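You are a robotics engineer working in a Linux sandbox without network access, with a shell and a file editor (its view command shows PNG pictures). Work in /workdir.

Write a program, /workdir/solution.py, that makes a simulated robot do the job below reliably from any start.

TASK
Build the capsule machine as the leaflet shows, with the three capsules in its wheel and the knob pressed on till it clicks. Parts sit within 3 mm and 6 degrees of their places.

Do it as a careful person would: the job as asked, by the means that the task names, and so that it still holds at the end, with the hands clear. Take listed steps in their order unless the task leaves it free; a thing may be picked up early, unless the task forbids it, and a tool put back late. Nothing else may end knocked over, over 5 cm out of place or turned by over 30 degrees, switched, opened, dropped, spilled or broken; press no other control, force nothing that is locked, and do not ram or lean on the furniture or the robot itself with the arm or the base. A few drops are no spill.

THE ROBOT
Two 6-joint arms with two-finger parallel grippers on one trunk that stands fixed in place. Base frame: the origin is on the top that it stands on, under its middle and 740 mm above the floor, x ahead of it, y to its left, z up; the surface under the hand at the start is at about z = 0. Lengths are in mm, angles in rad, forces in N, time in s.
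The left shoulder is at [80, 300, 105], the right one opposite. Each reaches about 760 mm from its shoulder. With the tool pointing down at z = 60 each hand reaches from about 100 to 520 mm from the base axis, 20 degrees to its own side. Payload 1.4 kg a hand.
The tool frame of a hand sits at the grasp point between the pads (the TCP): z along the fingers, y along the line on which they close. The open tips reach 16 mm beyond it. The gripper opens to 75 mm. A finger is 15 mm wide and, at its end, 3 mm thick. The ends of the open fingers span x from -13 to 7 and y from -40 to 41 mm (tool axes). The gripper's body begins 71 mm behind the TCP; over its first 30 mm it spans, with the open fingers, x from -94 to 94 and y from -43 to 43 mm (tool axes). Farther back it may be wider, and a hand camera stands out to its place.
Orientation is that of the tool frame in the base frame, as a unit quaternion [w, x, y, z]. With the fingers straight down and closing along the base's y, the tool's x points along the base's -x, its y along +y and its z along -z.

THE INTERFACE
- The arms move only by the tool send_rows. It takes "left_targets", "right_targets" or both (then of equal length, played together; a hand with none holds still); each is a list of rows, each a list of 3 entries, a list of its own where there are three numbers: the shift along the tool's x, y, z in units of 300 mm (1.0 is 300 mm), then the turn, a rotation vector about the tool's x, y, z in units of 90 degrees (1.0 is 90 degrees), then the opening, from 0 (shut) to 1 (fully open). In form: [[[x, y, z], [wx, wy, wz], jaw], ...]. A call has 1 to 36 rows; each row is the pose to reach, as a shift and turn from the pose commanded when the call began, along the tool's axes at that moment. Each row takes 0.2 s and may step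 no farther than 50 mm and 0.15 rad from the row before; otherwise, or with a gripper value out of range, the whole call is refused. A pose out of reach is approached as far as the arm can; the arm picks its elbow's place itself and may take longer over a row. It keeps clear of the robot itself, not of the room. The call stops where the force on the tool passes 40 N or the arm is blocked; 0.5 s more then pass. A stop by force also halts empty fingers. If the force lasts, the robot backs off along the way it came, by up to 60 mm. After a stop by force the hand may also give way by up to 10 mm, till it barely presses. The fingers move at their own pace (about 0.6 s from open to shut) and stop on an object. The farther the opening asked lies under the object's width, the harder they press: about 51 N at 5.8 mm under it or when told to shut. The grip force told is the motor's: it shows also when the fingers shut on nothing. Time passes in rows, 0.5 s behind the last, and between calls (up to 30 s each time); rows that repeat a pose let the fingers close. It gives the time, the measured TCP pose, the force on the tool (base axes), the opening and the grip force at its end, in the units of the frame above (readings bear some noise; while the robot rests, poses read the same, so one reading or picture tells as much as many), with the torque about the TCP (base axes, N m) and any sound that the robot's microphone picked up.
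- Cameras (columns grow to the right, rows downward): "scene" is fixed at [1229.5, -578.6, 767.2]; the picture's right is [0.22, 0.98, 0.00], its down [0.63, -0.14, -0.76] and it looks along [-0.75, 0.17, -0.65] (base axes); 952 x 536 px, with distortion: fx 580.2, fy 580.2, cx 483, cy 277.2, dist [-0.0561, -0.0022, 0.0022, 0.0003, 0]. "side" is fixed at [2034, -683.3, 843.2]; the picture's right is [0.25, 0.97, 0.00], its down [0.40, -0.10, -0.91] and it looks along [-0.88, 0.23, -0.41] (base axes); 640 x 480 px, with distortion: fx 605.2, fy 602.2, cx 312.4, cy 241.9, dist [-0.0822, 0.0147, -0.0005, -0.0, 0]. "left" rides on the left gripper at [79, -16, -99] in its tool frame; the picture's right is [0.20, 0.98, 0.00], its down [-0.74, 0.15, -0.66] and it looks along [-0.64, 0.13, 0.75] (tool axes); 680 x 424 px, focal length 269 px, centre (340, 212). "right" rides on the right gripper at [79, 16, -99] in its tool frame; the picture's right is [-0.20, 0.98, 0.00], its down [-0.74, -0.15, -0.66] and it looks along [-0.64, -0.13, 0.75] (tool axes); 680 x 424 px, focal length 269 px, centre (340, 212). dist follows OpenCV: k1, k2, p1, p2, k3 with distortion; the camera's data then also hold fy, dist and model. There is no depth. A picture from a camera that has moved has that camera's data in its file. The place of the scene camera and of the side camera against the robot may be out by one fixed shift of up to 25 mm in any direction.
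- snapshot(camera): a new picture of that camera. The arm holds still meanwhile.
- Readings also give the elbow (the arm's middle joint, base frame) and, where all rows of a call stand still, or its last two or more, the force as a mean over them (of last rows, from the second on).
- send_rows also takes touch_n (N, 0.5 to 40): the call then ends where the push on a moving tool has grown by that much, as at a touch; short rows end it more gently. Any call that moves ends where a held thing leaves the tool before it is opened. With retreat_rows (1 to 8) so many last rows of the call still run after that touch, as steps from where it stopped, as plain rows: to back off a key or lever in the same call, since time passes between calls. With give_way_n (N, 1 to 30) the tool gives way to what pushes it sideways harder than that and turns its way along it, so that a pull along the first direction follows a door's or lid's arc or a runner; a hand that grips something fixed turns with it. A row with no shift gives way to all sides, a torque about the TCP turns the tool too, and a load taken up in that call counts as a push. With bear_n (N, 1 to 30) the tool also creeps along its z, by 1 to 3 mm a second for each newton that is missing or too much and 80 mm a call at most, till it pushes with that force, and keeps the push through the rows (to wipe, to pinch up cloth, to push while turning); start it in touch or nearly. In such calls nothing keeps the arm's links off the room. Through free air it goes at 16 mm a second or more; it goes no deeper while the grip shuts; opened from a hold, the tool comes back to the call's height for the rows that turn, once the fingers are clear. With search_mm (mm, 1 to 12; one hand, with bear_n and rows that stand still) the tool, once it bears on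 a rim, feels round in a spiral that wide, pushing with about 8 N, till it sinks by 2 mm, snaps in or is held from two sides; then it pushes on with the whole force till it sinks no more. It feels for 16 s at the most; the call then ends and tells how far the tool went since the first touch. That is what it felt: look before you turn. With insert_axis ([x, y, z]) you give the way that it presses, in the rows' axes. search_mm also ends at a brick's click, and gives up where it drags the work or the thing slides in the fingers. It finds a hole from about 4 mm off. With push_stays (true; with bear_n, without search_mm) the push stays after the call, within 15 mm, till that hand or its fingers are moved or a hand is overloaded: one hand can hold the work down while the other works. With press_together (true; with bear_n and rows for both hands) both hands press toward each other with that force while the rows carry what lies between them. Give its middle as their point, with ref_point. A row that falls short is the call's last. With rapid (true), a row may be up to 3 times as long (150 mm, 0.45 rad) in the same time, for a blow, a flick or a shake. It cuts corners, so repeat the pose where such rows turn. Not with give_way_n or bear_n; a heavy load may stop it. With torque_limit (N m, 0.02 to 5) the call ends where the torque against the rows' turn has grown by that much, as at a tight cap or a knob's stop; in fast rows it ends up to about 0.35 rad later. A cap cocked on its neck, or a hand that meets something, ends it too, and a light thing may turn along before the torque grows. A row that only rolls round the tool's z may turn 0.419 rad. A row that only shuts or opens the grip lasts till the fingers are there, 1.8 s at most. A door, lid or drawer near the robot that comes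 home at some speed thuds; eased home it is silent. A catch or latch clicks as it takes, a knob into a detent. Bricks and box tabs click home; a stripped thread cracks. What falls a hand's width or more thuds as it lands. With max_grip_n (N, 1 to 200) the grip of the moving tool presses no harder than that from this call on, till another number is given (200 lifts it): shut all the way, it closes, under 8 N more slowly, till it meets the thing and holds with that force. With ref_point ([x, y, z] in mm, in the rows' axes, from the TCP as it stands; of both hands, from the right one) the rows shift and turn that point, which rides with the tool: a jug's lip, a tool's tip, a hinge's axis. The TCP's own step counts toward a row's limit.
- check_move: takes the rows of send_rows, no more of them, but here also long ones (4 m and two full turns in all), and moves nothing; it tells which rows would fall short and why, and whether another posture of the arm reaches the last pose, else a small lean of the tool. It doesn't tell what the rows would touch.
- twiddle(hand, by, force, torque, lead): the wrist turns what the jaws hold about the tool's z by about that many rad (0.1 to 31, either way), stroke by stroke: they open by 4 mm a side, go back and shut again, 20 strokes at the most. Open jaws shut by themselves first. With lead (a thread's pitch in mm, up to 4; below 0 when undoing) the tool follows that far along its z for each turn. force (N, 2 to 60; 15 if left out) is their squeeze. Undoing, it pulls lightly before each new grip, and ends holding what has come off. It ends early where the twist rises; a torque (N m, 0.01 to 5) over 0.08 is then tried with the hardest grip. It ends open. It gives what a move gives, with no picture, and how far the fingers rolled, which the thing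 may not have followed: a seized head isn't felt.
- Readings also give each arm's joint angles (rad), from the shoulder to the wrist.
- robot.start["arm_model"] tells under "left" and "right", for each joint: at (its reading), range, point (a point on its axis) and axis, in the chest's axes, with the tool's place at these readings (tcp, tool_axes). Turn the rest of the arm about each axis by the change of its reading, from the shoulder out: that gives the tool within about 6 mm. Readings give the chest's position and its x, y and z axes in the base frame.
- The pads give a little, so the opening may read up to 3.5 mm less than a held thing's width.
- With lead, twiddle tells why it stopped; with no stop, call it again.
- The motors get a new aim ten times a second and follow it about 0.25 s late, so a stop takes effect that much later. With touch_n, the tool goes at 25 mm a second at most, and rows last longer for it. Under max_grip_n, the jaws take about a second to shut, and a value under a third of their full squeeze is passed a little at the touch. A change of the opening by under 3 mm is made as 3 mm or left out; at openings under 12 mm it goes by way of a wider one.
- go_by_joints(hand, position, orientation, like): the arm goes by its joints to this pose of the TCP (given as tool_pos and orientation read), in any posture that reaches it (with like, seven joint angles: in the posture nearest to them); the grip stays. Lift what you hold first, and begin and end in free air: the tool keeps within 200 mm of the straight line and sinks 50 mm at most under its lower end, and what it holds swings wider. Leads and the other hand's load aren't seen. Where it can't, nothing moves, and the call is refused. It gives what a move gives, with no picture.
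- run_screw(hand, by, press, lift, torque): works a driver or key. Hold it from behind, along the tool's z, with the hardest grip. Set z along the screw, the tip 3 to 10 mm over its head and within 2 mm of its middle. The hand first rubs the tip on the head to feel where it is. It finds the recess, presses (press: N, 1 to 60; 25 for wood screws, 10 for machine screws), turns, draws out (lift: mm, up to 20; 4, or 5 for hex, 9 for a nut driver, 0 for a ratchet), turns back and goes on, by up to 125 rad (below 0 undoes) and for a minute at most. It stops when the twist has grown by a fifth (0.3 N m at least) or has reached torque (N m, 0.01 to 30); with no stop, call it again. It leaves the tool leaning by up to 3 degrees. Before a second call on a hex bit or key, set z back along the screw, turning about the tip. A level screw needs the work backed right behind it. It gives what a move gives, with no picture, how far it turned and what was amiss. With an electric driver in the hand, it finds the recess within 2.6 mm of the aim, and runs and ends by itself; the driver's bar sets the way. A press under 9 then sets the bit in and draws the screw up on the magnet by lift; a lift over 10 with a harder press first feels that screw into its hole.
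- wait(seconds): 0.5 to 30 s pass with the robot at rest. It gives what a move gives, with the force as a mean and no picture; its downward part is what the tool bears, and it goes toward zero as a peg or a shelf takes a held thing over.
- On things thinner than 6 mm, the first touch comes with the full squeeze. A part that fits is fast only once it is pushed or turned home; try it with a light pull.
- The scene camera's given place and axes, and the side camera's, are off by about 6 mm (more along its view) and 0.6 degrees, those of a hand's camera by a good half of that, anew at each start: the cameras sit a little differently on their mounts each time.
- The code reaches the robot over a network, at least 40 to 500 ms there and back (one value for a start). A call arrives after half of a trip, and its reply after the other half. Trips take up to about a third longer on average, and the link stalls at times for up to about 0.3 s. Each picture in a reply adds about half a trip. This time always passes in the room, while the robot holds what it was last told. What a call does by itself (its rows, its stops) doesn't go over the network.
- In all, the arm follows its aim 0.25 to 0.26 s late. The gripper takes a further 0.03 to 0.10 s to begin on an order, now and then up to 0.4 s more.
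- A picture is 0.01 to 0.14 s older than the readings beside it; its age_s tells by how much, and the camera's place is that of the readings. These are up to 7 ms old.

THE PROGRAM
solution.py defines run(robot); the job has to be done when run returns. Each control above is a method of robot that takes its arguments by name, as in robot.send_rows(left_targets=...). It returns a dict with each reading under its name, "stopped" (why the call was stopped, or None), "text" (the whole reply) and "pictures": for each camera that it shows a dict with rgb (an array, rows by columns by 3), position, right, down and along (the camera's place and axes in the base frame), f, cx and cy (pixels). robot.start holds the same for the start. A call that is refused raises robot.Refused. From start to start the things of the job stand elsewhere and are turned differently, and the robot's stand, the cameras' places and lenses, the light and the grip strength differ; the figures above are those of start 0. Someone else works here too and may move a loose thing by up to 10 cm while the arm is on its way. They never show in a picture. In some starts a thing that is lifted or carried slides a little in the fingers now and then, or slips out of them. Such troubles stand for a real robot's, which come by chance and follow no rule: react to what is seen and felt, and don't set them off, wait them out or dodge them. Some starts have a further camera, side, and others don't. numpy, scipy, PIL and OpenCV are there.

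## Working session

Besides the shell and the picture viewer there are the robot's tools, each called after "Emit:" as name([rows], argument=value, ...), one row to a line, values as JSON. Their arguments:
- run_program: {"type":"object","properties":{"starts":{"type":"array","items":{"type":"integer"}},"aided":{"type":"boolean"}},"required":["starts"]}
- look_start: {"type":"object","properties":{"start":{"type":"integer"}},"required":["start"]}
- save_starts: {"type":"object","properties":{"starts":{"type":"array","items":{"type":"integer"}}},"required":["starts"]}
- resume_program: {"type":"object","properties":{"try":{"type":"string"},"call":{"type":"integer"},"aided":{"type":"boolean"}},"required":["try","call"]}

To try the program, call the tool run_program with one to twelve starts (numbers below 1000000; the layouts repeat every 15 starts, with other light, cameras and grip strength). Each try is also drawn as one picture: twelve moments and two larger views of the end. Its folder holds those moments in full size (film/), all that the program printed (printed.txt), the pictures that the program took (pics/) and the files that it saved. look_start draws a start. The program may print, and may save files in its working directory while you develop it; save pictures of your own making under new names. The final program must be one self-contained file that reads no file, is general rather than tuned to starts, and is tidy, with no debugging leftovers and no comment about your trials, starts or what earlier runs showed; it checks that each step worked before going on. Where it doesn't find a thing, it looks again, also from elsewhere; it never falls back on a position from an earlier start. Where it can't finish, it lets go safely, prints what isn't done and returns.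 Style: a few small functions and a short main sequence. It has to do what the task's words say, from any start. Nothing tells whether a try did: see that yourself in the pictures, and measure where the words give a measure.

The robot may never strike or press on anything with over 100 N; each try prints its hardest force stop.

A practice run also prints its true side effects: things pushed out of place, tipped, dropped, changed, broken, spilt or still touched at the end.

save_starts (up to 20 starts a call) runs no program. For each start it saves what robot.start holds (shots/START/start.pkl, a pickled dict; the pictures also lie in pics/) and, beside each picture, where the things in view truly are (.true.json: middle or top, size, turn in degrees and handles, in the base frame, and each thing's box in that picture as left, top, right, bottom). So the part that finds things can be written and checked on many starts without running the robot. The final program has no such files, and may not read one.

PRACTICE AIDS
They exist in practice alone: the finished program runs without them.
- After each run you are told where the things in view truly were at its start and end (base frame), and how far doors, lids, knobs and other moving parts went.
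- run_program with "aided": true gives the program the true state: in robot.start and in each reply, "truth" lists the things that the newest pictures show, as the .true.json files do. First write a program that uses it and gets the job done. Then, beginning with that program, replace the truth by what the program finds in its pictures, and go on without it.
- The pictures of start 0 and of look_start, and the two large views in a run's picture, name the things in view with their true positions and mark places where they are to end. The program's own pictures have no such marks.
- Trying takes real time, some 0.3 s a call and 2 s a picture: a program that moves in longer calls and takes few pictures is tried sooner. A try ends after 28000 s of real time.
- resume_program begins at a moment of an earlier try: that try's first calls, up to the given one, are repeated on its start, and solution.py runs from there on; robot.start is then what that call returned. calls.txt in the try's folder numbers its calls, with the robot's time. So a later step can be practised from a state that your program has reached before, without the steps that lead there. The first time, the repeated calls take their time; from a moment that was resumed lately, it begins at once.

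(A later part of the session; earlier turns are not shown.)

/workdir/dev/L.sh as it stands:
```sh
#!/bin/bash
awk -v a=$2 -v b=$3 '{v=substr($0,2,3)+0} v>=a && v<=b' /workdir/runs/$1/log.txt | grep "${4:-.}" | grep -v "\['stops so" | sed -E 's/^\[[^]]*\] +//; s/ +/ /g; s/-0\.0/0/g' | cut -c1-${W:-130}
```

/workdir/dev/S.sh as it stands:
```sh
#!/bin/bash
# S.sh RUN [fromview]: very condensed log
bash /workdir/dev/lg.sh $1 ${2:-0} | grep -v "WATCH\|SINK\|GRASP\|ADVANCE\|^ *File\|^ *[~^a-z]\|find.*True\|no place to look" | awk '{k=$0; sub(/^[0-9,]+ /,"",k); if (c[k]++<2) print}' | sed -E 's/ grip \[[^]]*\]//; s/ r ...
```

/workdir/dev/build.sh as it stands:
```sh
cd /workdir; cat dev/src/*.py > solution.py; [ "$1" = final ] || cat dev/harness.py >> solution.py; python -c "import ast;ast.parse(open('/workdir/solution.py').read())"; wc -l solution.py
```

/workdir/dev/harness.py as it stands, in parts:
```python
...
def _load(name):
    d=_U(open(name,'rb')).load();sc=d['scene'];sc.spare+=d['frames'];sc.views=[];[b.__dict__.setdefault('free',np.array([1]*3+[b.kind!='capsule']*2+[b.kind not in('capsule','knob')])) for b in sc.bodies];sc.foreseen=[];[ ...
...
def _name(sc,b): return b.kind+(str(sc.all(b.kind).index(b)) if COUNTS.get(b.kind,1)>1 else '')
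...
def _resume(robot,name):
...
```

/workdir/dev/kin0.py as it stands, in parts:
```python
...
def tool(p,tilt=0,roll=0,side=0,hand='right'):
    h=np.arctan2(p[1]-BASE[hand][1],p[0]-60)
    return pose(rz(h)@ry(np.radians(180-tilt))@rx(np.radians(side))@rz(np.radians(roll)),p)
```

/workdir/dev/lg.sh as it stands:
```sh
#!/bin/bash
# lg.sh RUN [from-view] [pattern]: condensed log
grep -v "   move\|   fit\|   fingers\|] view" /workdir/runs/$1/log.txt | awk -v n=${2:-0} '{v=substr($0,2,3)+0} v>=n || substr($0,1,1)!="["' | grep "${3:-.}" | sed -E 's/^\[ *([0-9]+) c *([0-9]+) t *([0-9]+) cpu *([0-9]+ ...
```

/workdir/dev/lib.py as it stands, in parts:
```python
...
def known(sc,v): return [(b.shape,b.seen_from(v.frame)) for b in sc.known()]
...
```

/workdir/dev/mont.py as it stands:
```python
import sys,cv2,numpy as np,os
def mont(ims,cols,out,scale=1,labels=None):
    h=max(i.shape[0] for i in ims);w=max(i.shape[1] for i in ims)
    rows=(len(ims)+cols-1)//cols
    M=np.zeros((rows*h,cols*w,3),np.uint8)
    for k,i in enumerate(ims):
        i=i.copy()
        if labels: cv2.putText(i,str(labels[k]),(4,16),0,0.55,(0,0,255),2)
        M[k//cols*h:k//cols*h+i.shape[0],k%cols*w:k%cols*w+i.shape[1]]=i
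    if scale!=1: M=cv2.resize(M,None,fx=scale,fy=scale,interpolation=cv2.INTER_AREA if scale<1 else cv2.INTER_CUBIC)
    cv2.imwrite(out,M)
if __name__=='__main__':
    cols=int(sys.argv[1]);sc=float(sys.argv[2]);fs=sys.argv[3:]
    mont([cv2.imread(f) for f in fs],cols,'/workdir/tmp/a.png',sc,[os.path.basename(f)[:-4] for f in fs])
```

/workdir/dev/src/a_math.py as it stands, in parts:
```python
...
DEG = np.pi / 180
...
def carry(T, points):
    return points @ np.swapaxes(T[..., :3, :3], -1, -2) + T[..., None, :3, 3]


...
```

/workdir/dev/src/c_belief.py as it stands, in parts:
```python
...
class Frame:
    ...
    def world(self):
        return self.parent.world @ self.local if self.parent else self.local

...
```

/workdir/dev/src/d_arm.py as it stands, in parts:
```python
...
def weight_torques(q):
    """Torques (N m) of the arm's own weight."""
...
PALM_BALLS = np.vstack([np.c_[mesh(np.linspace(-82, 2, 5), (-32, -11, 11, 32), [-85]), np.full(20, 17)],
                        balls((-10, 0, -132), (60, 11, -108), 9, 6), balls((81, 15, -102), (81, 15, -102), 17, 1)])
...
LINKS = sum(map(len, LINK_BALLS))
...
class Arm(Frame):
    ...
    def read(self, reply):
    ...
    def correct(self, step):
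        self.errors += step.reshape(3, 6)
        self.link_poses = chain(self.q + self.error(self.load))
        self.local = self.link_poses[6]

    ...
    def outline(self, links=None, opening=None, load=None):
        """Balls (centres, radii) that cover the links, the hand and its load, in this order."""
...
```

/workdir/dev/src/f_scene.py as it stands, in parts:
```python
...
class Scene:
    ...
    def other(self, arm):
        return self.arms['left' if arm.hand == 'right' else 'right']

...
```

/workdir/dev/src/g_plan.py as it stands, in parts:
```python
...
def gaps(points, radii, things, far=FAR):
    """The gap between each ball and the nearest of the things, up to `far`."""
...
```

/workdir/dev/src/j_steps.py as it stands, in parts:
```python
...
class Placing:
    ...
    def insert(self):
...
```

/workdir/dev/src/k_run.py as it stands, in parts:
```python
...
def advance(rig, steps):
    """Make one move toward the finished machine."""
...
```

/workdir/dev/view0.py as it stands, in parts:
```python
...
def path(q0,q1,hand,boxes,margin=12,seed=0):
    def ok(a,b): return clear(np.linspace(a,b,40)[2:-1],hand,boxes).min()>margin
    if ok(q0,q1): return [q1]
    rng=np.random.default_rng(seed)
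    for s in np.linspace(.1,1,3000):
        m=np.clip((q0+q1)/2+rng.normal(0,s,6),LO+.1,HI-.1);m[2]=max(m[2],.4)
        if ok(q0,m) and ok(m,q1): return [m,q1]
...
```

```bash
cd /workdir; cat dev/src/e_vision.py; grep -n "capsule\|pane" -A1 dev/src/b_shapes.py | head -20
```

```text
# ---------------------------------------------------------------- pictures

WOOD = np.array([0.14, -0.27])
HUES = dict(teal=(186, 28, 0.25), blue=(118, 26, 0.1), purple=(56, 26, 0.2), yellow=(-81, 13, 0.5),
            orange=(-53, 13, 0.46), red=(-5, 24, 0.42), pink=(10, 28, 0.17))
PALE = dict(ivory=(0.21, 1.1), snow=(0.1, 1.16))


def soft_step(value):
    return np.clip(value + 0.5, 0, 1)


def likeness(tone, colour):
    """How much tones (log red/green, log blue/green, brightness) look like a colour, from 0 to 1."""
    a, b, bright = np.moveaxis(tone, -1, 0)
    strength = np.hypot(a, b)
    if colour in PALE:
        most, least = PALE[colour]
        return soft_step((most - strength) / (0.35 * most)) * soft_step((bright - least) / 0.2)
    if colour == 'white':
        return np.maximum(likeness(tone, 'snow'), likeness(tone, 'pink') * soft_step((bright - 0.75) / 0.2))
    if colour == 'dark':
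        return soft_step((0.62 - bright) / 0.15)
    if colour == 'glass':
        green = soft_step((0.1 - np.abs(a + 0.02)) / 0.04) * soft_step((0.09 - np.abs(b + 0.18)) / 0.04)
        return np.maximum(green, 0.55 * soft_step((0.88 - bright) / 0.1))
    hue, width, least = HUES[colour]
    off = np.abs((np.arctan2(b, a) / DEG - hue + 180) % 360 - 180)
    return soft_step((width - off) / 8) * soft_step((strength - least) / (0.3 * least))


def sample(image, pixels):
    flat = pixels.reshape(-1, 2).astype(np.float32)
    padded = np.pad(flat, ((0, -len(flat) % 1000 or 1000), (0, 0))).reshape(-1, 1000, 2)
    values = cv2.remap(image, padded, None, cv2.INTER_LINEAR, borderMode=cv2.BORDER_REPLICATE)
    return values.reshape(-1, *image.shape[2:])[:len(flat)].reshape(pixels.shape[:-1] + image.shape[2:])


def camera_pose(picture):
    axes = np.array([picture['right'], picture['down'], picture['along']]).T
    return pose(picture['position'], Rotation.from_matrix(axes).as_rotvec())


class View:
    """A picture, the frame it was taken from, and the parts of the robot that stood in it."""

    def __init__(self, camera, picture, frame, arms, levels):
        self.camera, self.frame, self.dist = camera, frame, picture.get('dist')
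        self.focal = np.array([picture['f'], picture.get('fy', picture['f'])])
        self.centre = np.array([picture['cx'], picture['cy']]) - 0.5
        self.size = np.array(picture['rgb'].shape[1::-1])
        rgb = picture['rgb'].astype(np.float32)
        log = np.log(cv2.GaussianBlur(rgb, (0, 0), 0.8) + 8)
        self.tone = np.dstack([log[..., 0] - log[..., 1], log[..., 2] - log[..., 1], np.exp(log.mean(2)) - 8])
        top = carry(inv(frame.world), table_grid(12))
        wood = sample(self.tone, self.project(top[self.shows(top)]))
        wood = wood[(np.abs(wood[:, :2] - WOOD) < [0.12, 0.14]).all(1)]
        if len(wood) > 600:
            levels.append(np.median(wood, 0))
        level = np.median(levels or [np.r_[WOOD, 135]], 0)
        self.tone -= np.r_[level[:2] - WOOD, 0].astype(np.float32)
        self.tone[..., 2] /= levels[-1][2] if len(wood) > 600 else level[2]
        mix = np.array([[1 / 3, 1 / 3, 1 / 3], [1.2, -1.2, 0], [0, -1.2, 1.2]], np.float32)
        self.contrast = cv2.transform(cv2.GaussianBlur(rgb, (0, 0), 0.6), mix)
        self.grain = float(np.median(norm(self.contrast[::5, 1:] - self.contrast[::5, :-1], axis=2)))
        self.hands, self.balls = [], []
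        for arm in arms:
            self.hands += [(f.shape, f.seen_from(frame)) for f in arm.fingers]
            self.hands.append((SHAPES['palm'], arm.tool.seen_from(frame)))
            centres, radii = arm.outline()
            centres = carry(inv(frame.world), centres)
            own = norm(arm.eye.seen_from(frame)[:3, 3]) < 10
            count = LINKS + (0 if own else len(PALM_BALLS))
            self.balls.append(np.c_[centres, radii + 2][:count])
        self.balls = np.vstack(self.balls)

    def project(self, points):
        p = points[..., :2] / np.maximum(points[..., 2:], 1e-3)
        if self.dist is not None:
            k1, k2, p1, p2, k3 = self.dist
            r2 = np.minimum((p * p).sum(-1, keepdims=True), 1.5)
            p = p * (1 + r2 * (k1 + r2 * (k2 + r2 * k3)) + 2 * p @ [[p2], [p1]]) + r2 * [p2, p1]
        return p * self.focal + self.centre

    def shows(self, points):
        pixels = self.project(points)
        return (points[..., 2] > 20) & ((pixels > 3) & (pixels < self.size - 4)).all(-1)

    def cast(self, rays, scene):
        """Depth, normal and colour of the first opaque thing along each ray."""
        along = rays @ self.balls[:, :3].T
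        inside = self.balls[:, 3] ** 2 - (self.balls[:, :3] ** 2).sum(1) + along ** 2
        depth = np.where((inside > 0) & (along > 0), along - np.sqrt(np.abs(inside)), np.inf).min(1)
        normal, colour = np.zeros_like(rays), np.full(len(rays), None)
        for shape, T in scene:
            origin, local = -T[:3, 3] @ T[:3, :3], rays @ T[:3, :3]
            if shape.colour == 'glass' or not len(rays_near(origin, local, shape.bounds)):
                continue
            for solid in shape.solids:
                k = rays_near(origin, local, solid)
                if len(k):
                    t, n = solid.cast(origin, local[k])
                    first = t < depth[k]
                    depth[k[first]], normal[k[first]] = t[first], n[first] @ T[:3, :3].T
                    colour[k[first]] = solid.colour
        return depth, normal, colour

    def outline(self, targets, others, count=500):
        """Visible edge points of the targets, with their normals in the picture and the colours on both sides."""
        rows = []
        for shape, T in targets:
            e = shape.edges
            pitch = max(norm(T[:3, 3]), 100) / self.focal[0] * 2.5
            e = e[np.arange(len(e)) * 0.618034 % 1 < e[:, 12] / pitch]
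            points, turned = carry(T, e[:, :3]), e[:, 3:12].reshape(-1, 3, 3) @ T[:3, :3].T
            facing = np.einsum('nij,nj->ni', turned, unit(points))
            crease = ((e[:, 6:9] * e[:, 9:12]).sum(1) < 0.87) & (shape.colour != 'glass')
            keep = self.shows(points) & (np.abs(facing[:, 0]) < 0.96) & (crease | (facing[:, 1] * facing[:, 2] < 0))
            inward = np.sign(np.cross(turned[:, 0], points) @ carry(T, shape.bounds.middle[None])[0])
            rows.append(np.c_[points, turned[:, 0] * np.where(inward < 0, 1, -1)[:, None],
                              np.full(len(e), shape.colour == 'glass')][keep])
        rows = np.vstack(rows)
        rows = rows[np.arange(len(rows)) * 0.414214 % 1 < count / max(len(rows), 1)]
        points, glass = rows[:, :3], rows[:, 6] > 0
        normals = unit(self.project(points + 0.1 * rows[:, 3:6]) - self.project(points))[:, ::-1] * [1, -1]
        aside = np.c_[normals, np.zeros(len(points))] * 1.2 / self.focal[0] * points[:, 2:]
        hits = self.cast(unit(np.vstack([points, points - aside, points + aside])), targets + others)
        depth, normal, colour = (np.reshape(h, (3, len(points)) + h.shape[1:]) for h in hits)
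        beyond = np.minimum(depth, 1e5) - norm(points, axis=1)
        touch = 8 * points[:, 2] / self.focal[0] + 1
        real = (colour[1] != colour[2]) | ((normal[1] * normal[2]).sum(1) < 0.85) | (np.ptp(beyond[1:], axis=0) > 2 * touch)
        keep = (beyond[0] > -0.4) & (beyond[1:].min(0) > -touch) & (glass | real & (beyond[1:].min(0) < touch))
        upward = self.frame.world[2, :3]
        colour[(normal @ upward > 0.9) & (unit(points) @ upward > -0.5)] = 'glare'
        return points[keep], normals[keep], np.where(glass, [['glass'], [None]], colour[1:]).T[keep]

    def edge_profiles(self, points, normals, colours, reach, mercy):
        """Along each normal, in half pixels: the strength and the exact place of the edges there."""
        t = np.arange(-2 * reach - 4, 2 * reach + 5, dtype=np.float32) / 2
        line = self.project(points)[:, None] + normals[:, None] * t[:, None]
        rows = [sample(self.contrast, line + k * normals[:, None, ::-1] * [1, -1]) for k in (-1.2, 0, 1.2)]
        across = norm(np.gradient(sum(rows) / 3, axis=1), axis=2) * 2
        sideways = norm(rows[2] - rows[0], axis=2) / 2.4
        strength = np.maximum(across - self.grain, 0) / (across + 4 + self.grain)
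        strength *= across ** 2 / (across ** 2 + 2 * sideways ** 2 + 0.1)
        tone = sample(self.tone, line)
        for colour in set(colours.ravel()) & {*HUES, 'dark', 'snow'}:
            k = np.nonzero((colours == colour).any(1))[0]
            like = likeness(tone[k], colour)
            for side, shift in enumerate((3, -3)):
                beside = np.roll(like, shift, 1)
                strength[k] *= np.select([colours[k, side, None] == name for name in (colour, 'glare')],
                                         [mercy + (1 - mercy) * beside, 1], 1 - 0.7 * beside)
        shaded = (colours == 'shade') @ [1, -1]
        rising = (np.roll(tone[..., 2], -2, 1) - np.roll(tone[..., 2], 2, 1)) * shaded[:, None]
        strength *= np.where(shaded[:, None], np.clip(rising / 0.08, 0.05, 1), 1)
        k = np.nonzero(colours[:, 0] == 'glass')[0]
        tinge = np.abs(tone[k, :, 0] + 0.1) + 0.4 * np.abs(tone[k, :, 1] + 0.08)
        strength[k] = np.sqrt(strength[k]) * np.clip((np.roll(tinge, -3, 1) - np.roll(tinge, 3, 1)) / 0.06, 0.05, 1)
        before, after = np.roll(across, 1, 1), np.roll(across, -1, 1)
        strength *= (across >= before) & (across > after) & (np.abs(t) <= reach)
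        place = t + np.clip(0.25 * (before - after) / np.minimum(before - 2 * across + after, -1e-6), -0.25, 0.25)
        return strength.astype(np.float32), place.astype(np.float32)


def rays_near(origin, rays, solid):
    to = solid.middle - origin
    return np.nonzero(to @ to - (rays @ to) ** 2 < solid.half @ solid.half + 0.1)[0]


class Match:
    """Fits a rigid group of shapes to the edges of a view, from a pose and its covariance."""
    STRAY = 0.1

    def __init__(self, view, group, others, T, doubt):
        self.view, self.group, self.others, self.start = view, group, others, T
        self.mercy = 0.3 if norm(T[:3, 3]) < 300 else 0.1
        values, vectors = np.linalg.eigh(doubt * 1.5 + np.diag(spread(0.1, 0.05) ** 2))
        self.root = vectors * np.sqrt(np.abs(values))
        self.guess, self.quality, self.count, self.score = np.zeros(6), 0, 0, -np.inf
        for wide in (True, False):
            if not self.linearise(wide):
                return
            self.search() if wide else self.settle()

    def linearise(self, wide):
        view = self.view
        self.pose = T = self.start @ untwist(self.root @ self.guess)
        points, normals, colours = view.outline([(s, T @ L) for s, L in self.group], self.others, 350 if wide else 700)
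        self.count = len(points)
        if self.count < 12:
            return False
        pixels = view.project(points)
        slope = np.stack([((view.project(points + 0.01 * a) - pixels) * normals).sum(1) * 100 for a in T[:3, :3].T], 1)
        self.slopes = np.c_[slope, np.cross(carry(inv(T), points), slope)]
        self.J = self.slopes @ self.root
        self.blur = np.quantile(norm(self.J, axis=1), 0.8)
        self.reach = int(np.clip(2.5 * self.blur + 3, 4, 60)) if wide else 5
        self.strength, self.place = view.edge_profiles(points, normals, colours, self.reach, self.mercy)
        self.weight = min(1, 60 / self.count)
        return True

    def attraction(self, guesses, width):
        """For each guess and edge point: how well an edge agrees, and how far off it lies."""
        kernel = np.exp(-0.5 * (np.arange(-int(6 * width), int(6 * width) + 1) / 2 / width) ** 2)[None]
        shift = (guesses - self.guess) @ self.J.T
        cell = np.clip(np.rint(2 * shift).astype(int) + 2 * self.reach + 4, 0, 4 * self.reach + 8)
        mass, moment = (cv2.filter2D(m, -1, kernel, borderType=cv2.BORDER_CONSTANT)[np.arange(self.count), cell]
                        for m in (self.strength, self.strength * self.place))
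        mass = np.maximum(mass, 1e-4)
        return mass, moment / mass - shift

    def scores(self, guesses, width):
        mass = np.minimum(self.attraction(guesses, width)[0], 1)
        return self.weight * np.log1p(mass / self.STRAY).sum(1) - 0.5 * (guesses ** 2).sum(1)

    def improve(self, guesses, width):
        mass, off = self.attraction(guesses, width)
        weights = mass / (mass + 3 * self.STRAY) * self.weight / (0.6 * width) ** 2
        normal = (self.J.T * weights[:, None]) @ self.J + np.eye(6)
        return guesses + np.linalg.solve(normal, ((weights * off) @ self.J - guesses)[..., None])[..., 0]

    def search(self):
        width = np.clip(0.25 * self.blur, 1.2, 6)
        guesses = RANDOM.normal(size=(int(np.clip(150 * self.blur, 100, 1500)), 6))
        guesses[0] = 0
        guesses = guesses[np.argsort(-self.scores(guesses, width))[:int(np.clip(6 * self.blur, 6, 40))]]
        for w in np.geomspace(width, 1, 8):
            guesses = self.improve(guesses, w)
        self.guess = guesses[self.scores(guesses, 1).argmax()]

    def settle(self):
        guess = self.guess[None]
        for width in (1.5, 1.2, 1, 0.8, 0.7, 0.7):
            guess = self.improve(guess, width)
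        (mass,), (off,) = self.attraction(guess, 0.7)
        weights = mass / (mass + 3 * self.STRAY) * self.weight / 0.5 ** 2
        self.pose = self.start @ untwist(self.root @ guess[0])
        self.information = (self.slopes.T * weights) @ self.slopes
        self.pull = self.slopes.T @ (weights * off)
        self.quality = np.mean(mass / (mass + self.STRAY))
        self.surprise = norm(guess)
        self.score = self.quality - 0.004 * self.surprise ** 2
159:    capsule=Shape(('white', lathe([(16 * np.sin(a), 15 - 16 * np.cos(a)) for a in np.linspace(0.35, 3, 12)]))),
160:    pane=Shape(('glass', box(-61, 61, -1.5, 1.5, 0, 83))),
161-    rack=Shape(('board', box(-75, 75, -92, 92, 0, 18), *[box(-62.5, 62.5, y - 2.5, y + 2.5, 10, 18.01) for y in SLOTS])),
```

```bash
cd /workdir; ls runs/022_start42 | grep "^c3" | tr '\n' ' '; cat > dev/hooks.py <<'E'
def dev_run(robot):
    rig,steps=_resume(robot,'022_start42/c355')
    try: advance(rig,steps)
    except Trouble: pass
E
bash dev/build.sh; sed -n 1,101p dev/src/c_belief.py | grep -v "^$" | sed -n '30,90p'
```

```text
c355.pkl 1928 solution.py
    def __init__(self, belief, parent=None, local=np.eye(4), sigma=np.zeros(6)):
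        self.belief, self.slot = belief, belief.enrol(self, len(sigma))
        self.put(parent, local, sigma)
    def put(self, parent, local, sigma):
        self.parent, self.local = parent, local
        self.belief.cov[self.slot] = self.belief.cov[:, self.slot] = 0
        self.loosen(sigma)
    def loosen(self, sigma):
        self.belief.cov[self.slot, self.slot] += np.diag(sigma ** 2)
    def attach(self, parent):
        """Change the parent, keeping the pose and all that is known about it."""
        H, cov = self.jacobian_from(parent), self.belief.cov
        self.parent, self.local = parent, self.seen_from(parent)
        cov[self.slot] = H @ cov
        cov[:, self.slot] = cov @ H.T
    def correct(self, step):
        self.local = self.local @ untwist(step)
    @property
    def world(self):
        return self.parent.world @ self.local if self.parent else self.local
    def seen_from(self, other):
        return inv(other.world) @ self.world if other else self.world
    def basis(self):
        return np.eye(6)
    def jacobian_from(self, other):
        J = np.zeros((6, len(self.belief.cov)))
        if self.parent:
            J = adjoint(inv(self.local)) @ self.parent.jacobian_from(None)
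        J[:, self.slot] += self.basis()
        return J - adjoint(other.seen_from(self)) @ other.jacobian_from(None) if other else J
class Body(Frame):
    def __init__(self, belief, kind, shape=None):
        super().__init__(belief)
        self.kind, self.shape = kind, shape or SHAPES[kind]
        self.found, self.seat, self.fetches = False, None, 0
        self.free = np.array([1] * 3 + [kind != 'capsule'] * 2 + [kind not in ('capsule', 'knob')])
    @property
    def known(self):
        return self.found and getattr(self.parent, 'known', True)
    def turn(self, symmetry):
        """Go over to other axes in which the body looks the same."""
        A, cov = adjoint(inv(symmetry)), self.belief.cov
        self.local, cov[self.slot] = self.local @ symmetry, A @ cov[self.slot]
        cov[:, self.slot] = cov[:, self.slot] @ A.T
    def rest(self, T, shift, turn):
        """Take the body to stand on the table near T."""
        upright = about(Z, np.arctan2(T[1, 0], T[0, 0]), T[:3, 3] * [1, 1, 0])
        self.put(None, upright, self.free * spread([shift, shift, 0], [0, 0, turn]))
        self.found = True
```

Emit:
resume_program(try="022_start42", call=355, aided=true)

```text
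start 42: the program ran to its end; ended at 522 s after 47 calls; force stops 0; side effects: none; picture: runs/023_start42/film.png
truly, at the start (base frame, mm): machine housing middle [323.0, -308.0, 54.0], turned 129.0 degrees; capsule ramp middle [220.0, 100.0, 20.0], turned -164.0 degrees; catch cup middle [398.0, -154.0, 14.0], turned 37.0 degrees; deck plate middle [417.0, -496.0, 14.0], turned 130.0 degrees; dosing wheel middle [546.0, -610.0, 59.0], turned 43.0 degrees; prize capsule middle [656.0, -478.0, 15.0], turned -143.0 degrees; prize capsule middle [713.0, -536.0, 15.0], turned -133.0 degrees; prize capsule middle [684.0, -616.0, 15.0], turned -137.0 degrees; grooved post middle [293.0, -37.0, 47.0], turned 150.0 degrees; window pane middle [260.0, -95.0, 52.0], turned 135.0 degrees; grooved post middle [152.0, -33.0, 47.0], turned 151.0 degrees; window pane middle [225.0, -130.0, 52.0], turned 135.0 degrees; grooved post middle [55.0, -127.0, 47.0], turned 106.0 degrees; window pane middle [189.0, -165.0, 52.0], turned 135.0 degrees; grooved post middle [2.0, -102.0, 47.0], turned 104.0 degrees; window pane middle [153.0, -200.0, 52.0], turned 135.0 degrees
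truly, at the end (base frame, mm): machine housing middle [323.0, -308.0, 54.0], turned 129.0 degrees; capsule ramp middle [333.0, -299.0, 30.0], turned 129.0 degrees; catch cup middle [383.0, -260.0, 20.0], turned 129.0 degrees; deck plate middle [299.0, -327.0, 86.0], turned 129.0 degrees; dosing wheel middle [299.0, -328.0, 139.0], turned 39.0 degrees; prize capsule middle [656.0, -478.0, 15.0], turned -143.0 degrees; prize capsule middle [329.0, -349.0, 95.0], turned -180.0 degrees; prize capsule middle [497.0, -519.0, 15.0], turned -120.0 degrees; grooved post middle [293.0, -37.0, 47.0], turned 150.0 degrees; window pane middle [260.0, -95.0, 52.0], turned 135.0 degrees; grooved post middle [152.0, -33.0, 47.0], turned 151.0 degrees; window pane middle [225.0, -130.0, 52.0], turned 135.0 degrees; grooved post middle [55.0, -127.0, 47.0], turned 106.0 degrees; window pane middle [189.0, -165.0, 52.0], turned 135.0 degrees; grooved post middle [2.0, -102.0, 47.0], turned 104.0 degrees; window pane middle [153.0, -200.0, 52.0], turned 135.0 degrees
```

```bash
cd /workdir; W=120 bash dev/L.sh 023_start42 126 131 "fit\|view"; python dev/show.py 023_start42 2 0.8 130 131
```

```text
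view right
fit v126 housing True q0.64 n182 s1.7 | -1.5 -0.6 0.3 0.1 0.0 -4.9
fit v126 lid True q0.84 n287 s1.5 | 0.9 0.4 0.5 0 -0.1 0.1
fit v126 capsule0 None q0.00 n4 s0.0 | 0.0 0 0.0 0 0 0
view left
fit v127 housing True q0.65 n210 s1.6 | 1.4 0.5 -0.1 0.0 0.1 4.9
fit v127 capsule0 None q0.68 n18 s1.3 | 8.7 3.7 0.5 0.0 0.0 0.0Traceback (most recent call last):
  File "/workdir/dev/show.py", line 22, in <module>
    else: rgb=loadview(run,n)[2]['rgb'];im=cv2.resize((255*(rgb[...,::-1]/255.)**.8).astype(np.uint8),None,fx=scale,fy=scale,interpolation=cv2.INTER_CUBIC if scale>1 else cv2.INTER_AREA)
              ~~~~~~~~^^^^^^^
  File "<string>", line 57, in loadview
IndexError: list index out of range
```

View /workdir/tmp/a.png

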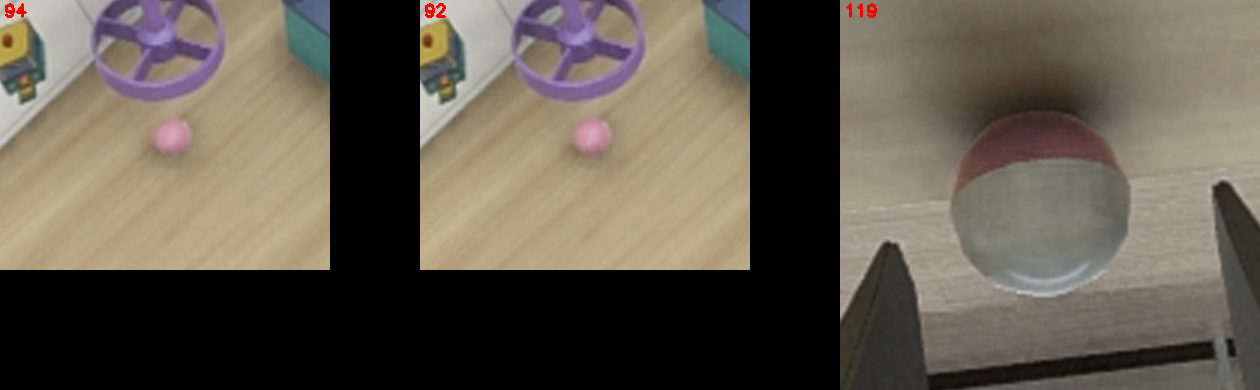

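```bash
cd /workdir; W=120 bash dev/L.sh 023_start42 120 125 "fit\|view\|WATCH"; python dev/show.py 023_start42 2 0.9 126o 127o
```

```text
view right
fit v120 housing True q0.68 n177 s2.3 | 1.5 -0.4 0.3 0.0 -0.1 0.3
fit v120 lid True q0.85 n275 s1.3 | -0.4 -0.5 -0.5 0.1 0.1 -0.1
fit v120 capsule0 True q0.71 n23 s0.3 | 0 -0.2 -0.1 0.0 0.0 0
view left
fit v121 housing True q0.69 n221 s3.1 | -3.6 -3.9 -1.0 -0.5 0.5 5.5
fit v121 capsule0 True q0.77 n23 s1.7 | 2.5 0.3 1.2 -0.1 -0.1 0.3
WATCH capsule -1.7 -3.7 17.5 -0.1 -0.5 -5.9 | m0 TRUE -1.5 -2.5 6.0 yaw -133.0
view right
fit v122 housing True q0.70 n172 s2.0 | -0.1 -1.2 0.1 0.2 -0.2 -5.3
fit v122 lid True q0.84 n295 s1.5 | 0.7 -1.1 0.7 -0.1 -0.1 -0.1
fit v122 capsule0 True q0.70 n21 s0.6 | 0 0.2 -0.1 0 0.0 0.0
view left
fit v123 housing True q0.69 n209 s2.4 | 0.6 2.0 -0.3 0.0 0.2 4.9
fit v123 capsule0 True q0.65 n24 s1.5 | -0.9 -0.5 0.5 0 0.0 0
WATCH capsule -0.5 -0.5 7.9 -0.1 0 0.2 | m0 TRUE 0.1 1.3 -3.0 yaw -127.0
view right
fit v124 housing True q0.69 n176 s1.7 | -1.5 -0.9 -0.2 0.1 -0.1 -4.8
fit v124 lid True q0.85 n291 s1.7 | 1.1 0.5 0.5 0 -0.1 0.2
fit v124 capsule0 True q0.78 n21 s0.4 | 0.0 0.0 -0.1 0 0.0 0
view left
fit v125 housing True q0.68 n219 s1.7 | 1.7 1.2 -0.1 0.0 0.1 4.9
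fit v125 capsule0 True q0.67 n28 s0.9 | -0.4 -0.3 0.2 0 0.0 0
WATCH capsule -0.7 -0.4 1.4 0.0 0.0 -0.2 | m0 TRUE 0.3 2.3 -10.0 yaw -127.0
```

View /workdir/tmp/a.png

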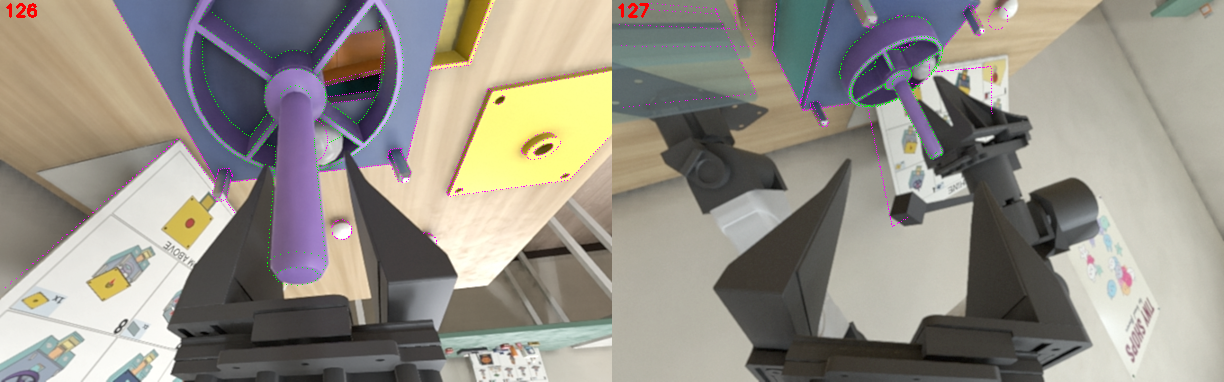

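```bash
cd /workdir; W=150 bash dev/L.sh 023_start42 117 119 "fit\|view\|move l"; sed -n '/^class Arm/,/def outline/p' dev/src/d_arm.py | grep -v "^$" | head -64; grep -h "^[0-9.]* -1" runs/023_start42/plays.txt | tail -1 | cut -d' ' -f16-21
```

```text
view right
fit v117 capsule0 True q0.84 n55 s1.4 | 1.8 0.4 0.1 0 -0.1 0.0
view right
fit v118 capsule0 True q0.84 n59 s1.3 | 0.7 0.8 0.6 0 0 0.0
view right
fit v119 capsule0 True q0.75 n52 s1.8 | 0.1 -1.2 -2.1 0 0.0 -0.1
move l 30 to [ 281. -198. 230.] miss [-0.5 2.1 -5.6] [-0.1 -0. 0.7 0.2 -0.6 -0.1] F [ 1. -4. 1.] open 75.0
class Arm(Frame):
    """The flange as the joints place it. Its state is the error of the joints' readings: a fixed part,
    a part that grows with the load, and a part that changes as the joints move."""
    def __init__(self, belief, hand):
        self.hand, self.side = hand, 1 if hand == 'right' else -1
        self.home = pose((60, -300 * self.side, 105))
        self.foot = Frame(belief, None, self.home, spread([7, 7, 3], 0.5))
        super().__init__(belief, self.foot, sigma=JOINT_DOUBT.ravel())
        self.tool = Frame(belief, self, sigma=spread(3, 1))
        self.eye = Frame(belief, self.tool)
        self.fingers = [Body(belief, 'finger', shape) for shape in FINGERS]
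        self.errors, self.q, self.held = np.zeros((3, 6)), np.zeros(6), None
        self.command, self.jaw, self.claims = None, 75, []
        self.way, self.sag, self.extra = np.zeros((3, 6))
        self.band = np.array([0.3, 0.15, 0.85, 0.8, 0.55, 0.5]) * DEG
    def read(self, reply):
        angles, s = reply[self.hand + '_joint angles'], self.side
        q = np.array([s * angles[0], angles[1], angles[3], angles[4], s * (angles[5] - np.pi / 2), s * angles[6]])
        self.forget(np.exp(-np.abs(q - self.q) / 0.25 - norm(q - self.q) / 1.5))
        self.q, self.load = q, weight_torques(q)
        self.opening, self.force = reply[self.hand + '_opening'], np.array(reply[self.hand + '_ft_force'])
        self.correct(np.zeros(18))
        for finger, side in zip(self.fingers, (1, -1)):
            finger.parent, finger.local = self.tool, pose(side * self.opening / 2 * Y)
    def forget(self, keep):
        rows, cov = slice(self.slot.stop - 6, self.slot.stop), self.belief.cov
        self.errors[2] *= keep
        cov[rows] *= np.reshape(keep, (-1, 1))
        cov[:, rows] *= keep
        cov[rows, rows] += np.diag((1 - keep ** 2) * JOINT_DOUBT[2] ** 2)
    def error(self, load):
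        return self.errors[0] + self.errors[1] * load + self.errors[2]
    def correct(self, step):
        self.errors += step.reshape(3, 6)
        self.link_poses = chain(self.q + self.error(self.load))
        self.local = self.link_poses[6]
    def basis(self):
        links = inv(self.local) @ self.link_poses[:6]
        axes = np.einsum('jik,jk->ji', links[:, :3, :3], JOINT_AXES)
        J = np.c_[np.cross(links[:, :3, 3], axes), axes].T
        return np.c_[J, J * self.load, J]
    def friction(self, q):
        """How far each joint's command must lead to move it."""
        return self.band + np.abs(weight_torques(q)) * [0, 0.135 * DEG, 0, 0, 0, 0]
    def commands(self, path, push):
        """Commands that take the joints along a path, in spite of sag, friction, the load and a downward push."""
        at, commands = self.q, []
        caution = 0.25 * (np.abs(path[-1] - at).max() < 0.06)
        for q, friction in zip(path, self.friction(path)):
            moves = np.abs(q - at) > DEAD_BAND
            way = np.where(moves, np.sign(q - at), self.way)
            self.extra = np.where(way == self.way, self.extra, -caution * way * friction)
            self.way, at = way, np.where(moves, q, at)
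            commands.append(q + self.sag + way * friction + self.extra)
        links = chain(path)
        point = (links[:, 6] @ (self.held.local if self.held else np.eye(4)))[:, :3, 3]
        force = np.multiply.outer((PINCHES[self.held.kind].weight if self.held else 0) - push, Z)
        return np.clip(commands + joint_torques(links, point, force) / STIFFNESS, LOW - 0.03, HIGH + 0.05)
    def learn(self, start, goal):
        """Draw the lesson from how far a free move has missed its goal."""
        miss = np.clip(goal - self.q, -1.5 * DEG, 1.5 * DEG)
        moved = np.abs(self.q - start) > DEAD_BAND / 2
        lasting = 0.15 * moved * (self.extra + miss)
        self.extra += miss - 2 * lasting + 0.12 * self.way * self.friction(goal) * ~moved * (miss * self.way > DEAD_BAND)
-67.208 20.111 72.708 28.877 10.302 57.697
```

```bash
cd /workdir; grep -n "JOINT_DOUBT =" -A1 dev/src/d_arm.py; for r in 30 31 34 37 42 43 44; do echo -n "$r: "; grep "fit v.* housing True" runs/022_start$r/log.txt | sed -E 's/^\[[^]]*\] +//' | awk '{n++; if ($14>2.5||$14<-2.5||$9*$9+$10*$10>64) printf "%s(%.0f,%.0f) ",$2,sqrt($9*$9+$10*$10),$14} END{print "of",n}' | cut -c1-420; done;  W=100 bash dev/L.sh 022_start42 104 113 "fit.*housing\|fit.*lid\|view"
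```

```text
12:JOINT_DOUBT = np.array([[1.7] * 6, [0, 0.15, 0.15, 1, 1, 1], [0.2, 0.15, 0.15, 0.3, 0.3, 0.4]]) * DEG
13-DEAD_BAND = np.array([0.04, 0.04, 0.05, 0.1, 0.1, 0.15]) * DEG
30: v30(12,-0) v64(18,0) v116(10,1) of 354
31: v16(8,0) v67(9,1) of 84
34: v16(15,0) of 216
37: v89(14,-0) v204(32,-3) v599(10,4) of 479
42: v123(6,5) v124(2,-5) v125(2,5) v126(1,-5) v127(2,5) v128(2,-5) v129(2,5) v130(3,-5) v131(2,5) v132(2,-5) of 149
43: v3(22,2) v7(15,1) of 157
44: of 371
view right
fit v104 housing True q0.55 n60 s1.3 | -1.3 1.2 -0.5 0.2 0.1 -0.4
fit v104 lid True q0.86 n229 s0.7 | -0.1 0.0 -0.5 0.0 0.1 0
view left
fit v105 housing False q0.61 n179 s4.9 | 0.0 0.0 0 0 0 0.0
view right
fit v106 housing True q0.64 n58 s1.1 | 1.2 -0.6 -0.9 0.0 -0.2 0.1
fit v106 lid True q0.86 n247 s0.9 | -0.1 0.2 -0.5 0.1 0.0 0.0
view left
fit v107 housing False q0.61 n174 s5.4 | 0 0.0 0.0 0 0 0.0
view right
fit v108 housing True q0.63 n65 s2.0 | -0.2 -0.3 0.8 0 0.1 0.2
fit v108 lid True q0.87 n251 s0.5 | 0.0 0.1 -0.2 0.0 0.0 0.0
view left
fit v109 housing False q0.63 n173 s6.0 | 0 0 0.0 0 0.0 0
view right
fit v110 housing True q0.63 n79 s1.0 | 1.0 -0.2 -0.6 0.0 -0.2 0.1
fit v110 lid True q0.86 n249 s0.5 | -0.1 -0.2 0.0 0 0.0 0
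view left
fit v111 housing False q0.65 n165 s5.7 | 0.0 0.0 0 0.0 0 0.0
view right
fit v112 lid True q0.85 n267 s1.3 | 1.0 -2.9 2.4 -0.3 -0.2 -0.1
fit v112 housing True q0.62 n153 s2.6 | -0.4 0.1 0.3 0.1 0.0 0.1
view left
fit v113 housing False q0.66 n228 s5.2 | 0.0 0.0 0.0 0 0.0 0.0
```

```bash
cd /workdir; bash dev/S.sh 022_start43 | head -12; W=125 bash dev/L.sh 022_start43 87 87 "move\|said\|SINK" | head -12;  W=125 bash dev/L.sh 022_start43 179 181 "move\|said\|GRASP\|TROU" | head -12; echo; W=125 bash dev/L.sh 022_start44 361 362 "move\|said\|GRASP\|TROU" | head -8; ls runs/022_start43 | grep "^c[23]" | tr '\n' ' '
```

```text
9,23 find capsule0 False 
9,23 find capsule1 False 
9,23 find capsule1 False 
17,49 find capsule2 False 
17,49 find capsule2 False 
19,53 PLAN cup R m33 tilt 8 to H 0 -107 6.0 0 0 0
34,110 REL cup 0.6 -0.6 -0.8 0 -0.6 1.1 TRUE 0.5 1.0 0 yaw 0
35,111 PLAN ramp R m24 tilt 8 to table 309 9.1 0 0 0 -150
45,157 REL ramp -0.3 -0.3 0 0 0 0 
46,158 PLAN ramp R m33 tilt 24 to H 0 -45 10 0 0 0
59,213 REL ramp 0.5 0.7 1.2 -0.4 -0.2 0.1 TRUE 1.1 0.8 0 yaw 0
60,214 PLAN deck R m53 tilt 16 to H 0 0 72 0 0 0
said ['the right forearm leant on something, up to 9 N']
move r 4 to [ 593. -571. 104.] miss [3. 2.4 2.5] [ 0.6 0.1 -0.2 -0.4 0.9 0. ] F [-2. 3. 3.] open 44.9
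said ['the right forearm leant on something, up to 5 N']
move r 4 to [ 593. -571. 104.] miss [1. 0.7 0.9] [-0.1 0.1 -0.2 0. -0.6 -0. ] F [ 3. -1. 0.] open 44.9
move r 1 to [ 593. -571. 104.] miss [-0.4 -0. -0.3] [-0.1 -0. 0.1 0.1 -0.2 -0. ] F [ 3. -1. -1.] open 44.9
move r 45 to [ 593. -572. 148.] miss [-0.4 0.8 -7.7] [ 0. 0.4 0.2 0.3 -0. -0. ] F [ 1. 1. -2.] open 14.8
move r 11 to [ 559. -456. 34.] miss [ 4. -3.6 7.2] [-0.1 -0.4 -0.7 -0.7 -0. -0. ] F [-0. -2. 3.] open 55.9
move r 9 to [ 559. -456. 34.] miss [ 4. -3.3 6.5] [-0.1 -0.4 -0.5 -1. -0.1 -0.2] F [ 0. -1. 6.] open 55.9
move r 8 to [ 559. -456. 34.] miss [ 5.6 -4.5 4.7] [-0.1 -0.4 0. -2.2 -0. -0.2] F [ 3. -3. 6.] open 56.1
move r 9 to [ 559. -456. 34.] miss [ 5. -4.1 4.6] [-0.1 -0.4 0. -1.9 -0. -0.1] F [ 0. -2. 7.] open 56.3
move r 8 to [ 559. -456. 34.] miss [ 4.6 -3.6 4.2] [-0.1 -0.4 0.1 -1.9 -0.2 -0.1] F [ 1. -2. 7.] open 56.3
TROUBLE the right arm is held up
move r 30 to [ 560. -458. 57.] miss [-7. 6.6 -3.1] [ 0.2 0. 0.4 2.5 -0. 0.3] F [ 1. -1. -2.] open 55.9
move l 30 to [ 377. -130. 204.] miss [ 0.7 0.2 -1.1] [ 0. 0.1 0. -0. -0.1 0.1] F [-1. -1. -2.] open 75.0
move r 15 to [ 559. -456. 61.] miss [-2.5 0.7 -1.9] [-0. 0.2 -0.2 1. 0.3 -0.3] F [ 1. -1. -1.] open 55.9

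move r 2 to [ 462. -265. 181.] miss [-0.2 1.2 -0.5] [ 0.1 0. 0. 0. -0.2 0. ] F [6. 3. 2.] open 21.3
move r 1 to [ 462. -265. 181.] miss [-0.7 1.2 -0.6] [ 0.1 -0.5 0.8 -0.6 -0.2 0. ] F [3. 3. 1.] open 21.3
move r 1 to [ 462. -265. 181.] miss [-0.1 1.2 -1.6] [ 0.1 0. 0.3 -0.2 -0.2 0. ] F [-4. 2. -2.] open 21.3
move r 2 to [ 462. -265. 181.] miss [-0.1 0.3 -1.8] [-0. 0.1 0.2 -0.1 -0.2 -0.1] F [-1. 4. -3.] open 21.3
TROUBLE the right arm is held up
move r 16 to [ 448. -283. 200.] miss [-8.9 -8. -2.1] [-0.1 0.3 0.2 2.2 2.3 -0.1] F [-4. -0. -3.] open 21.3
move l 30 to [ 438. -141. 169.] miss [ 0.9 -0.3 -12.2] [-0. 1.2 0.6 -1.1 -0.2 -0.2] F [-1. -1. -2.] open 75.0
c213.pkl c221.pkl c281.pkl c289.pkl c314.pkl c355.pkl c390.pkl 
```

```bash
cd /workdir; sed -n '/^def hand_balls/,/^$/p;/^PALM_BALLS/,+3p;/^LINK/,+3p;/    def outline/,$p' dev/src/d_arm.py | grep -v "^$"; grep -n "palm=" -A3 dev/src/b_shapes.py; cat > dev/near.py <<'E'
import sys,glob;sys.path.insert(0,'/workdir/dev')
exec(open('/workdir/dev/lib.py').read())
run=sys.argv[1]
P=np.loadtxt('/workdir/runs/%s/plays.txt'%run)
for call in map(int,sys.argv[2:]):
    c=max(int(f.split('/c')[-1][:-4]) for f in glob.glob('/workdir/runs/%s/c*.pkl'%run) if int(f.split('/c')[-1][:-4])<=call)
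    sc=_load('/workdir/runs/%s/c%03d.pkl'%(run,c))['scene']
    for a in sc.arms.values():
        r=P[(P[:,0]<=call)&(P[:,1]==a.side)]
        if len(r): a.q=r[-1,15:21]*DEG;a.load=weight_torques(a.q);a.correct(np.zeros(18))
    arm=sc.arms['right' if P[P[:,0]<=call][-1,1]>0 else 'left']
    C,R=arm.outline(None,50);out=[]
    for b in sc.known():
        g=gaps(C.astype(np.float32),R,[(b.shape,b.world)]);
        for lo,hi,nm in((3,LINKS,'link'),(LINKS,LINKS+len(PALM_BALLS),'palm'),(LINKS+len(PALM_BALLS),999,'fing')):
            k=lo+g[lo:hi].argmin()
            if g[k]<25: out.append('%s %s%d %.0f @%s'%(_name(sc,b),nm,k,g[k],carry(inv(arm.tool.world),C[k][None])[0].round()))
    O,S=sc.other(arm).outline();d=cdist(C,O)-R[:,None]-S
    print(call,arm.hand,(arm.q/DEG).round(),'other %.0f'%d.min(),np.unravel_index(d.argmin(),d.shape)[0],'|','; '.join(out))
E
grep "leant" runs/022_start43/log.txt | cut -c1-12; grep "held up" runs/022_start4[34]/log.txt | cut -c1-40; python dev/near.py 022_start43 308 594;python dev/near.py 022_start44 1211; python dev/near.py 022_start34 1222
```

```text
LINK_BALLS = [
    balls((0, 0, -60), (10, 0, 0), 45, 2),
    np.vstack([balls((0, 0, 50), (0, 0, 210), 36, 5), balls((0, -15, 264), (0, 15, 264), 42, 2)]),
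    np.vstack([balls((-55, 0, 35), (-60, 0, 200), 34, 5), balls((-60, -12, 245), (-60, 12, 245), 38, 2)]),
PALM_BALLS = np.vstack([np.c_[mesh(np.linspace(-82, 2, 5), (-32, -11, 11, 32), [-85]), np.full(20, 17)],
                        balls((-10, 0, -132), (60, 11, -108), 9, 6), balls((81, 15, -102), (81, 15, -102), 17, 1)])
FINGER_BALLS = np.vstack([balls((x0 - t, t, z), (x1 + t, t, z), t, n) for x0, x1, z, t, n in (
    (6.5, -6, 14, 1.6, 3), (7.5, -11, 6, 2, 3), (9, -17, -2, 2.5, 4), (10, -25, -12, 3, 4), (11, -32, -23, 4.5, 4),
LINKS = sum(map(len, LINK_BALLS))
def hand_balls(opening, side):
def hand_balls(opening, side):
    finger = FINGER_BALLS + [0, opening / 2, 0, 0]
    return np.vstack([PALM_BALLS * [1, side, 1, 1], finger, finger * [1, -1, 1, 1]])
    def outline(self, links=None, opening=None, load=None):
        """Balls (centres, radii) that cover the links, the hand and its load, in this order."""
        links = self.links(self.q) if links is None else links
        hand = hand_balls(self.opening if opening is None else opening, self.side)
        if load:
            hand = np.vstack([hand, np.pad(carry(load.local, load.shape.skin), ((0, 0), (0, 1)))])
        sets = LINK_BALLS + [hand]
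        centres = [carry(links[..., j, :, :], part[:, :3]) for j, part in zip((0, 1, 2, 3, 4, 6), sets)]
        return np.concatenate(centres, -2), np.vstack(sets)[:, 3]
166:    palm=Shape(('dark', box(-94, 14, -58, 58, -100, -67))))
167-FINGERS = [finger_shape(1), finger_shape(-1)]
[ 85 c299 t 
[ 85 c301 t 
[ 86 c305 t 
[ 86 c306 t 
[ 87 c308 t 
[ 87 c309 t 
runs/022_start43/log.txt:[180 c595 t 912
runs/022_start44/log.txt:[362 c1213 t162
308 right [-31.  37. 107. -50. -14.  -2.] other 196 8 | wheel fing89 7 @[-14. -28.  -2.]
594 right [-34.  56.  58.  59. -40.  97.] other 230 8 | capsule1 fing82 0 @[ -4. -27.  14.]
1211 right [ 4. 20. 67. 74. 12. 36.] other 76 66 | 
1222 left [-85.  40.  58.  42. -31. -32.] other -2 16 | 
```

```bash
cd /workdir; sed -n '/^LINK_BALLS/,/^PALM/p' dev/src/d_arm.py | tail -4 | head -3; cat >> dev/near.py <<'E'
    if os.environ.get('V'):
        print(np.c_[C,R][8:LINKS].round().astype(int).tolist());print([(_name(sc,b),b.world[:2,3].round().astype(int).tolist()) for b in sc.known() if b.parent is None])
E
sed -i '1s/import sys/import os,sys/' dev/near.py; V=1 python dev/near.py 022_start43 308; W=125 bash dev/L.sh 022_start43 84 86 "move r\|said" | head -12; grep -l "leant" runs/*/log.txt
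```

```text
    np.vstack([balls((-55, 0, 35), (-60, 0, 200), 34, 5), balls((-60, -12, 245), (-60, 12, 245), 38, 2)]),
    np.vstack([balls((-85, 0, 74), (-50, 0, 74), 35, 2), balls((-45, 0, 30), (-45, 0, 30), 36, 1)]),
    balls((0, 0, -5), (0, 0, 40), 37, 2)]
308 right [-31.  37. 107. -50. -14.  -2.] other 196 8 | wheel fing89 7 @[-14. -28.  -2.]
[[217, -372, 314, 42], [266, -417, 318, 34], [288, -430, 286, 34], [310, -443, 254, 34], [333, -456, 221, 34], [355, -468, 189, 34], [372, -492, 153, 38], [384, -471, 153, 38], [444, -520, 236, 35], [443, -519, 201, 35], [405, -497, 197, 36], [438, -517, 151, 37], [481, -530, 150, 37]]
[('mast', [0, 0]), ('housing', [400, -241]), ('wheel', [598, -578]), ('lid', [645, -294]), ('leaflet', [470, -607]), ('knob', [384, -40]), ('capsule0', [821, -453]), ('capsule1', [684, -455]), ('capsule2', [791, -547]), ('rack', [208, -128]), ('post0', [166, 3]), ('post1', [61, -75]), ('post2', [87, 27]), ('post3', [230, 68])]
move r 19 to [ 591. -574. 132.] miss [-2.8 -2.2 -5. ] [-0.2 0.1 0.4 0.3 0.3 -0. ] F [ 0. -0. 2.] open 44.9
move r 6 to [ 591. -574. 132.] miss [ 0.2 1.9 -2.2] [ 0.1 0.1 0.2 -0.2 -0.4 -0.2] F [ 1. -0. -0.] open 44.9
move r 3 to [ 591. -574. 132.] miss [-1.1 -1.1 -0.1] [-0.2 -0. 0.2 -0.4 -0.1 -0.2] F [ 1. 1. -2.] open 44.9
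said ['the right forearm leant on something, up to 6 N']
move r 13 to [ 591. -573. 118.] miss [2. 2.7 8.7] [ 0.4 -0.7 -0.2 0.1 0.2 0.3] F [1. 0. 3.] open 44.9
move r 9 to [ 591. -573. 118.] miss [2.3 4.1 6.8] [ 0.4 -0.5 -0. -0.5 -0.3 0.2] F [0. 0. 3.] open 44.9
said ['the right forearm leant on something, up to 7 N']
move r 8 to [ 591. -573. 118.] miss [ 0.2 -0.2 -3. ] [-0. 0.4 0. -0.3 -0.2 -0.1] F [-1. 0. 2.] open 44.9
move r 3 to [ 591. -573. 118.] miss [ 0.6 1.4 -4.8] [ 0.2 0.4 0. 0.1 0.1 -0.1] F [ 3. -1. -1.] open 44.9
move r 5 to [ 591. -573. 118.] miss [-1.2 -0.1 -2.2] [-0.1 -0. 0.3 0.1 0. -0.1] F [ 4. -2. -1.] open 44.9
said ['the right forearm leant on something, up to 7 N']
move r 12 to [ 591. -573. 104.] miss [ 0.4 -0. 6. ] [-0.1 -0.5 -0.1 -0. -0.4 0. ] F [ 1. -0. 1.] open 44.9
runs/016_start6/log.txt
runs/022_start43/log.txt
```

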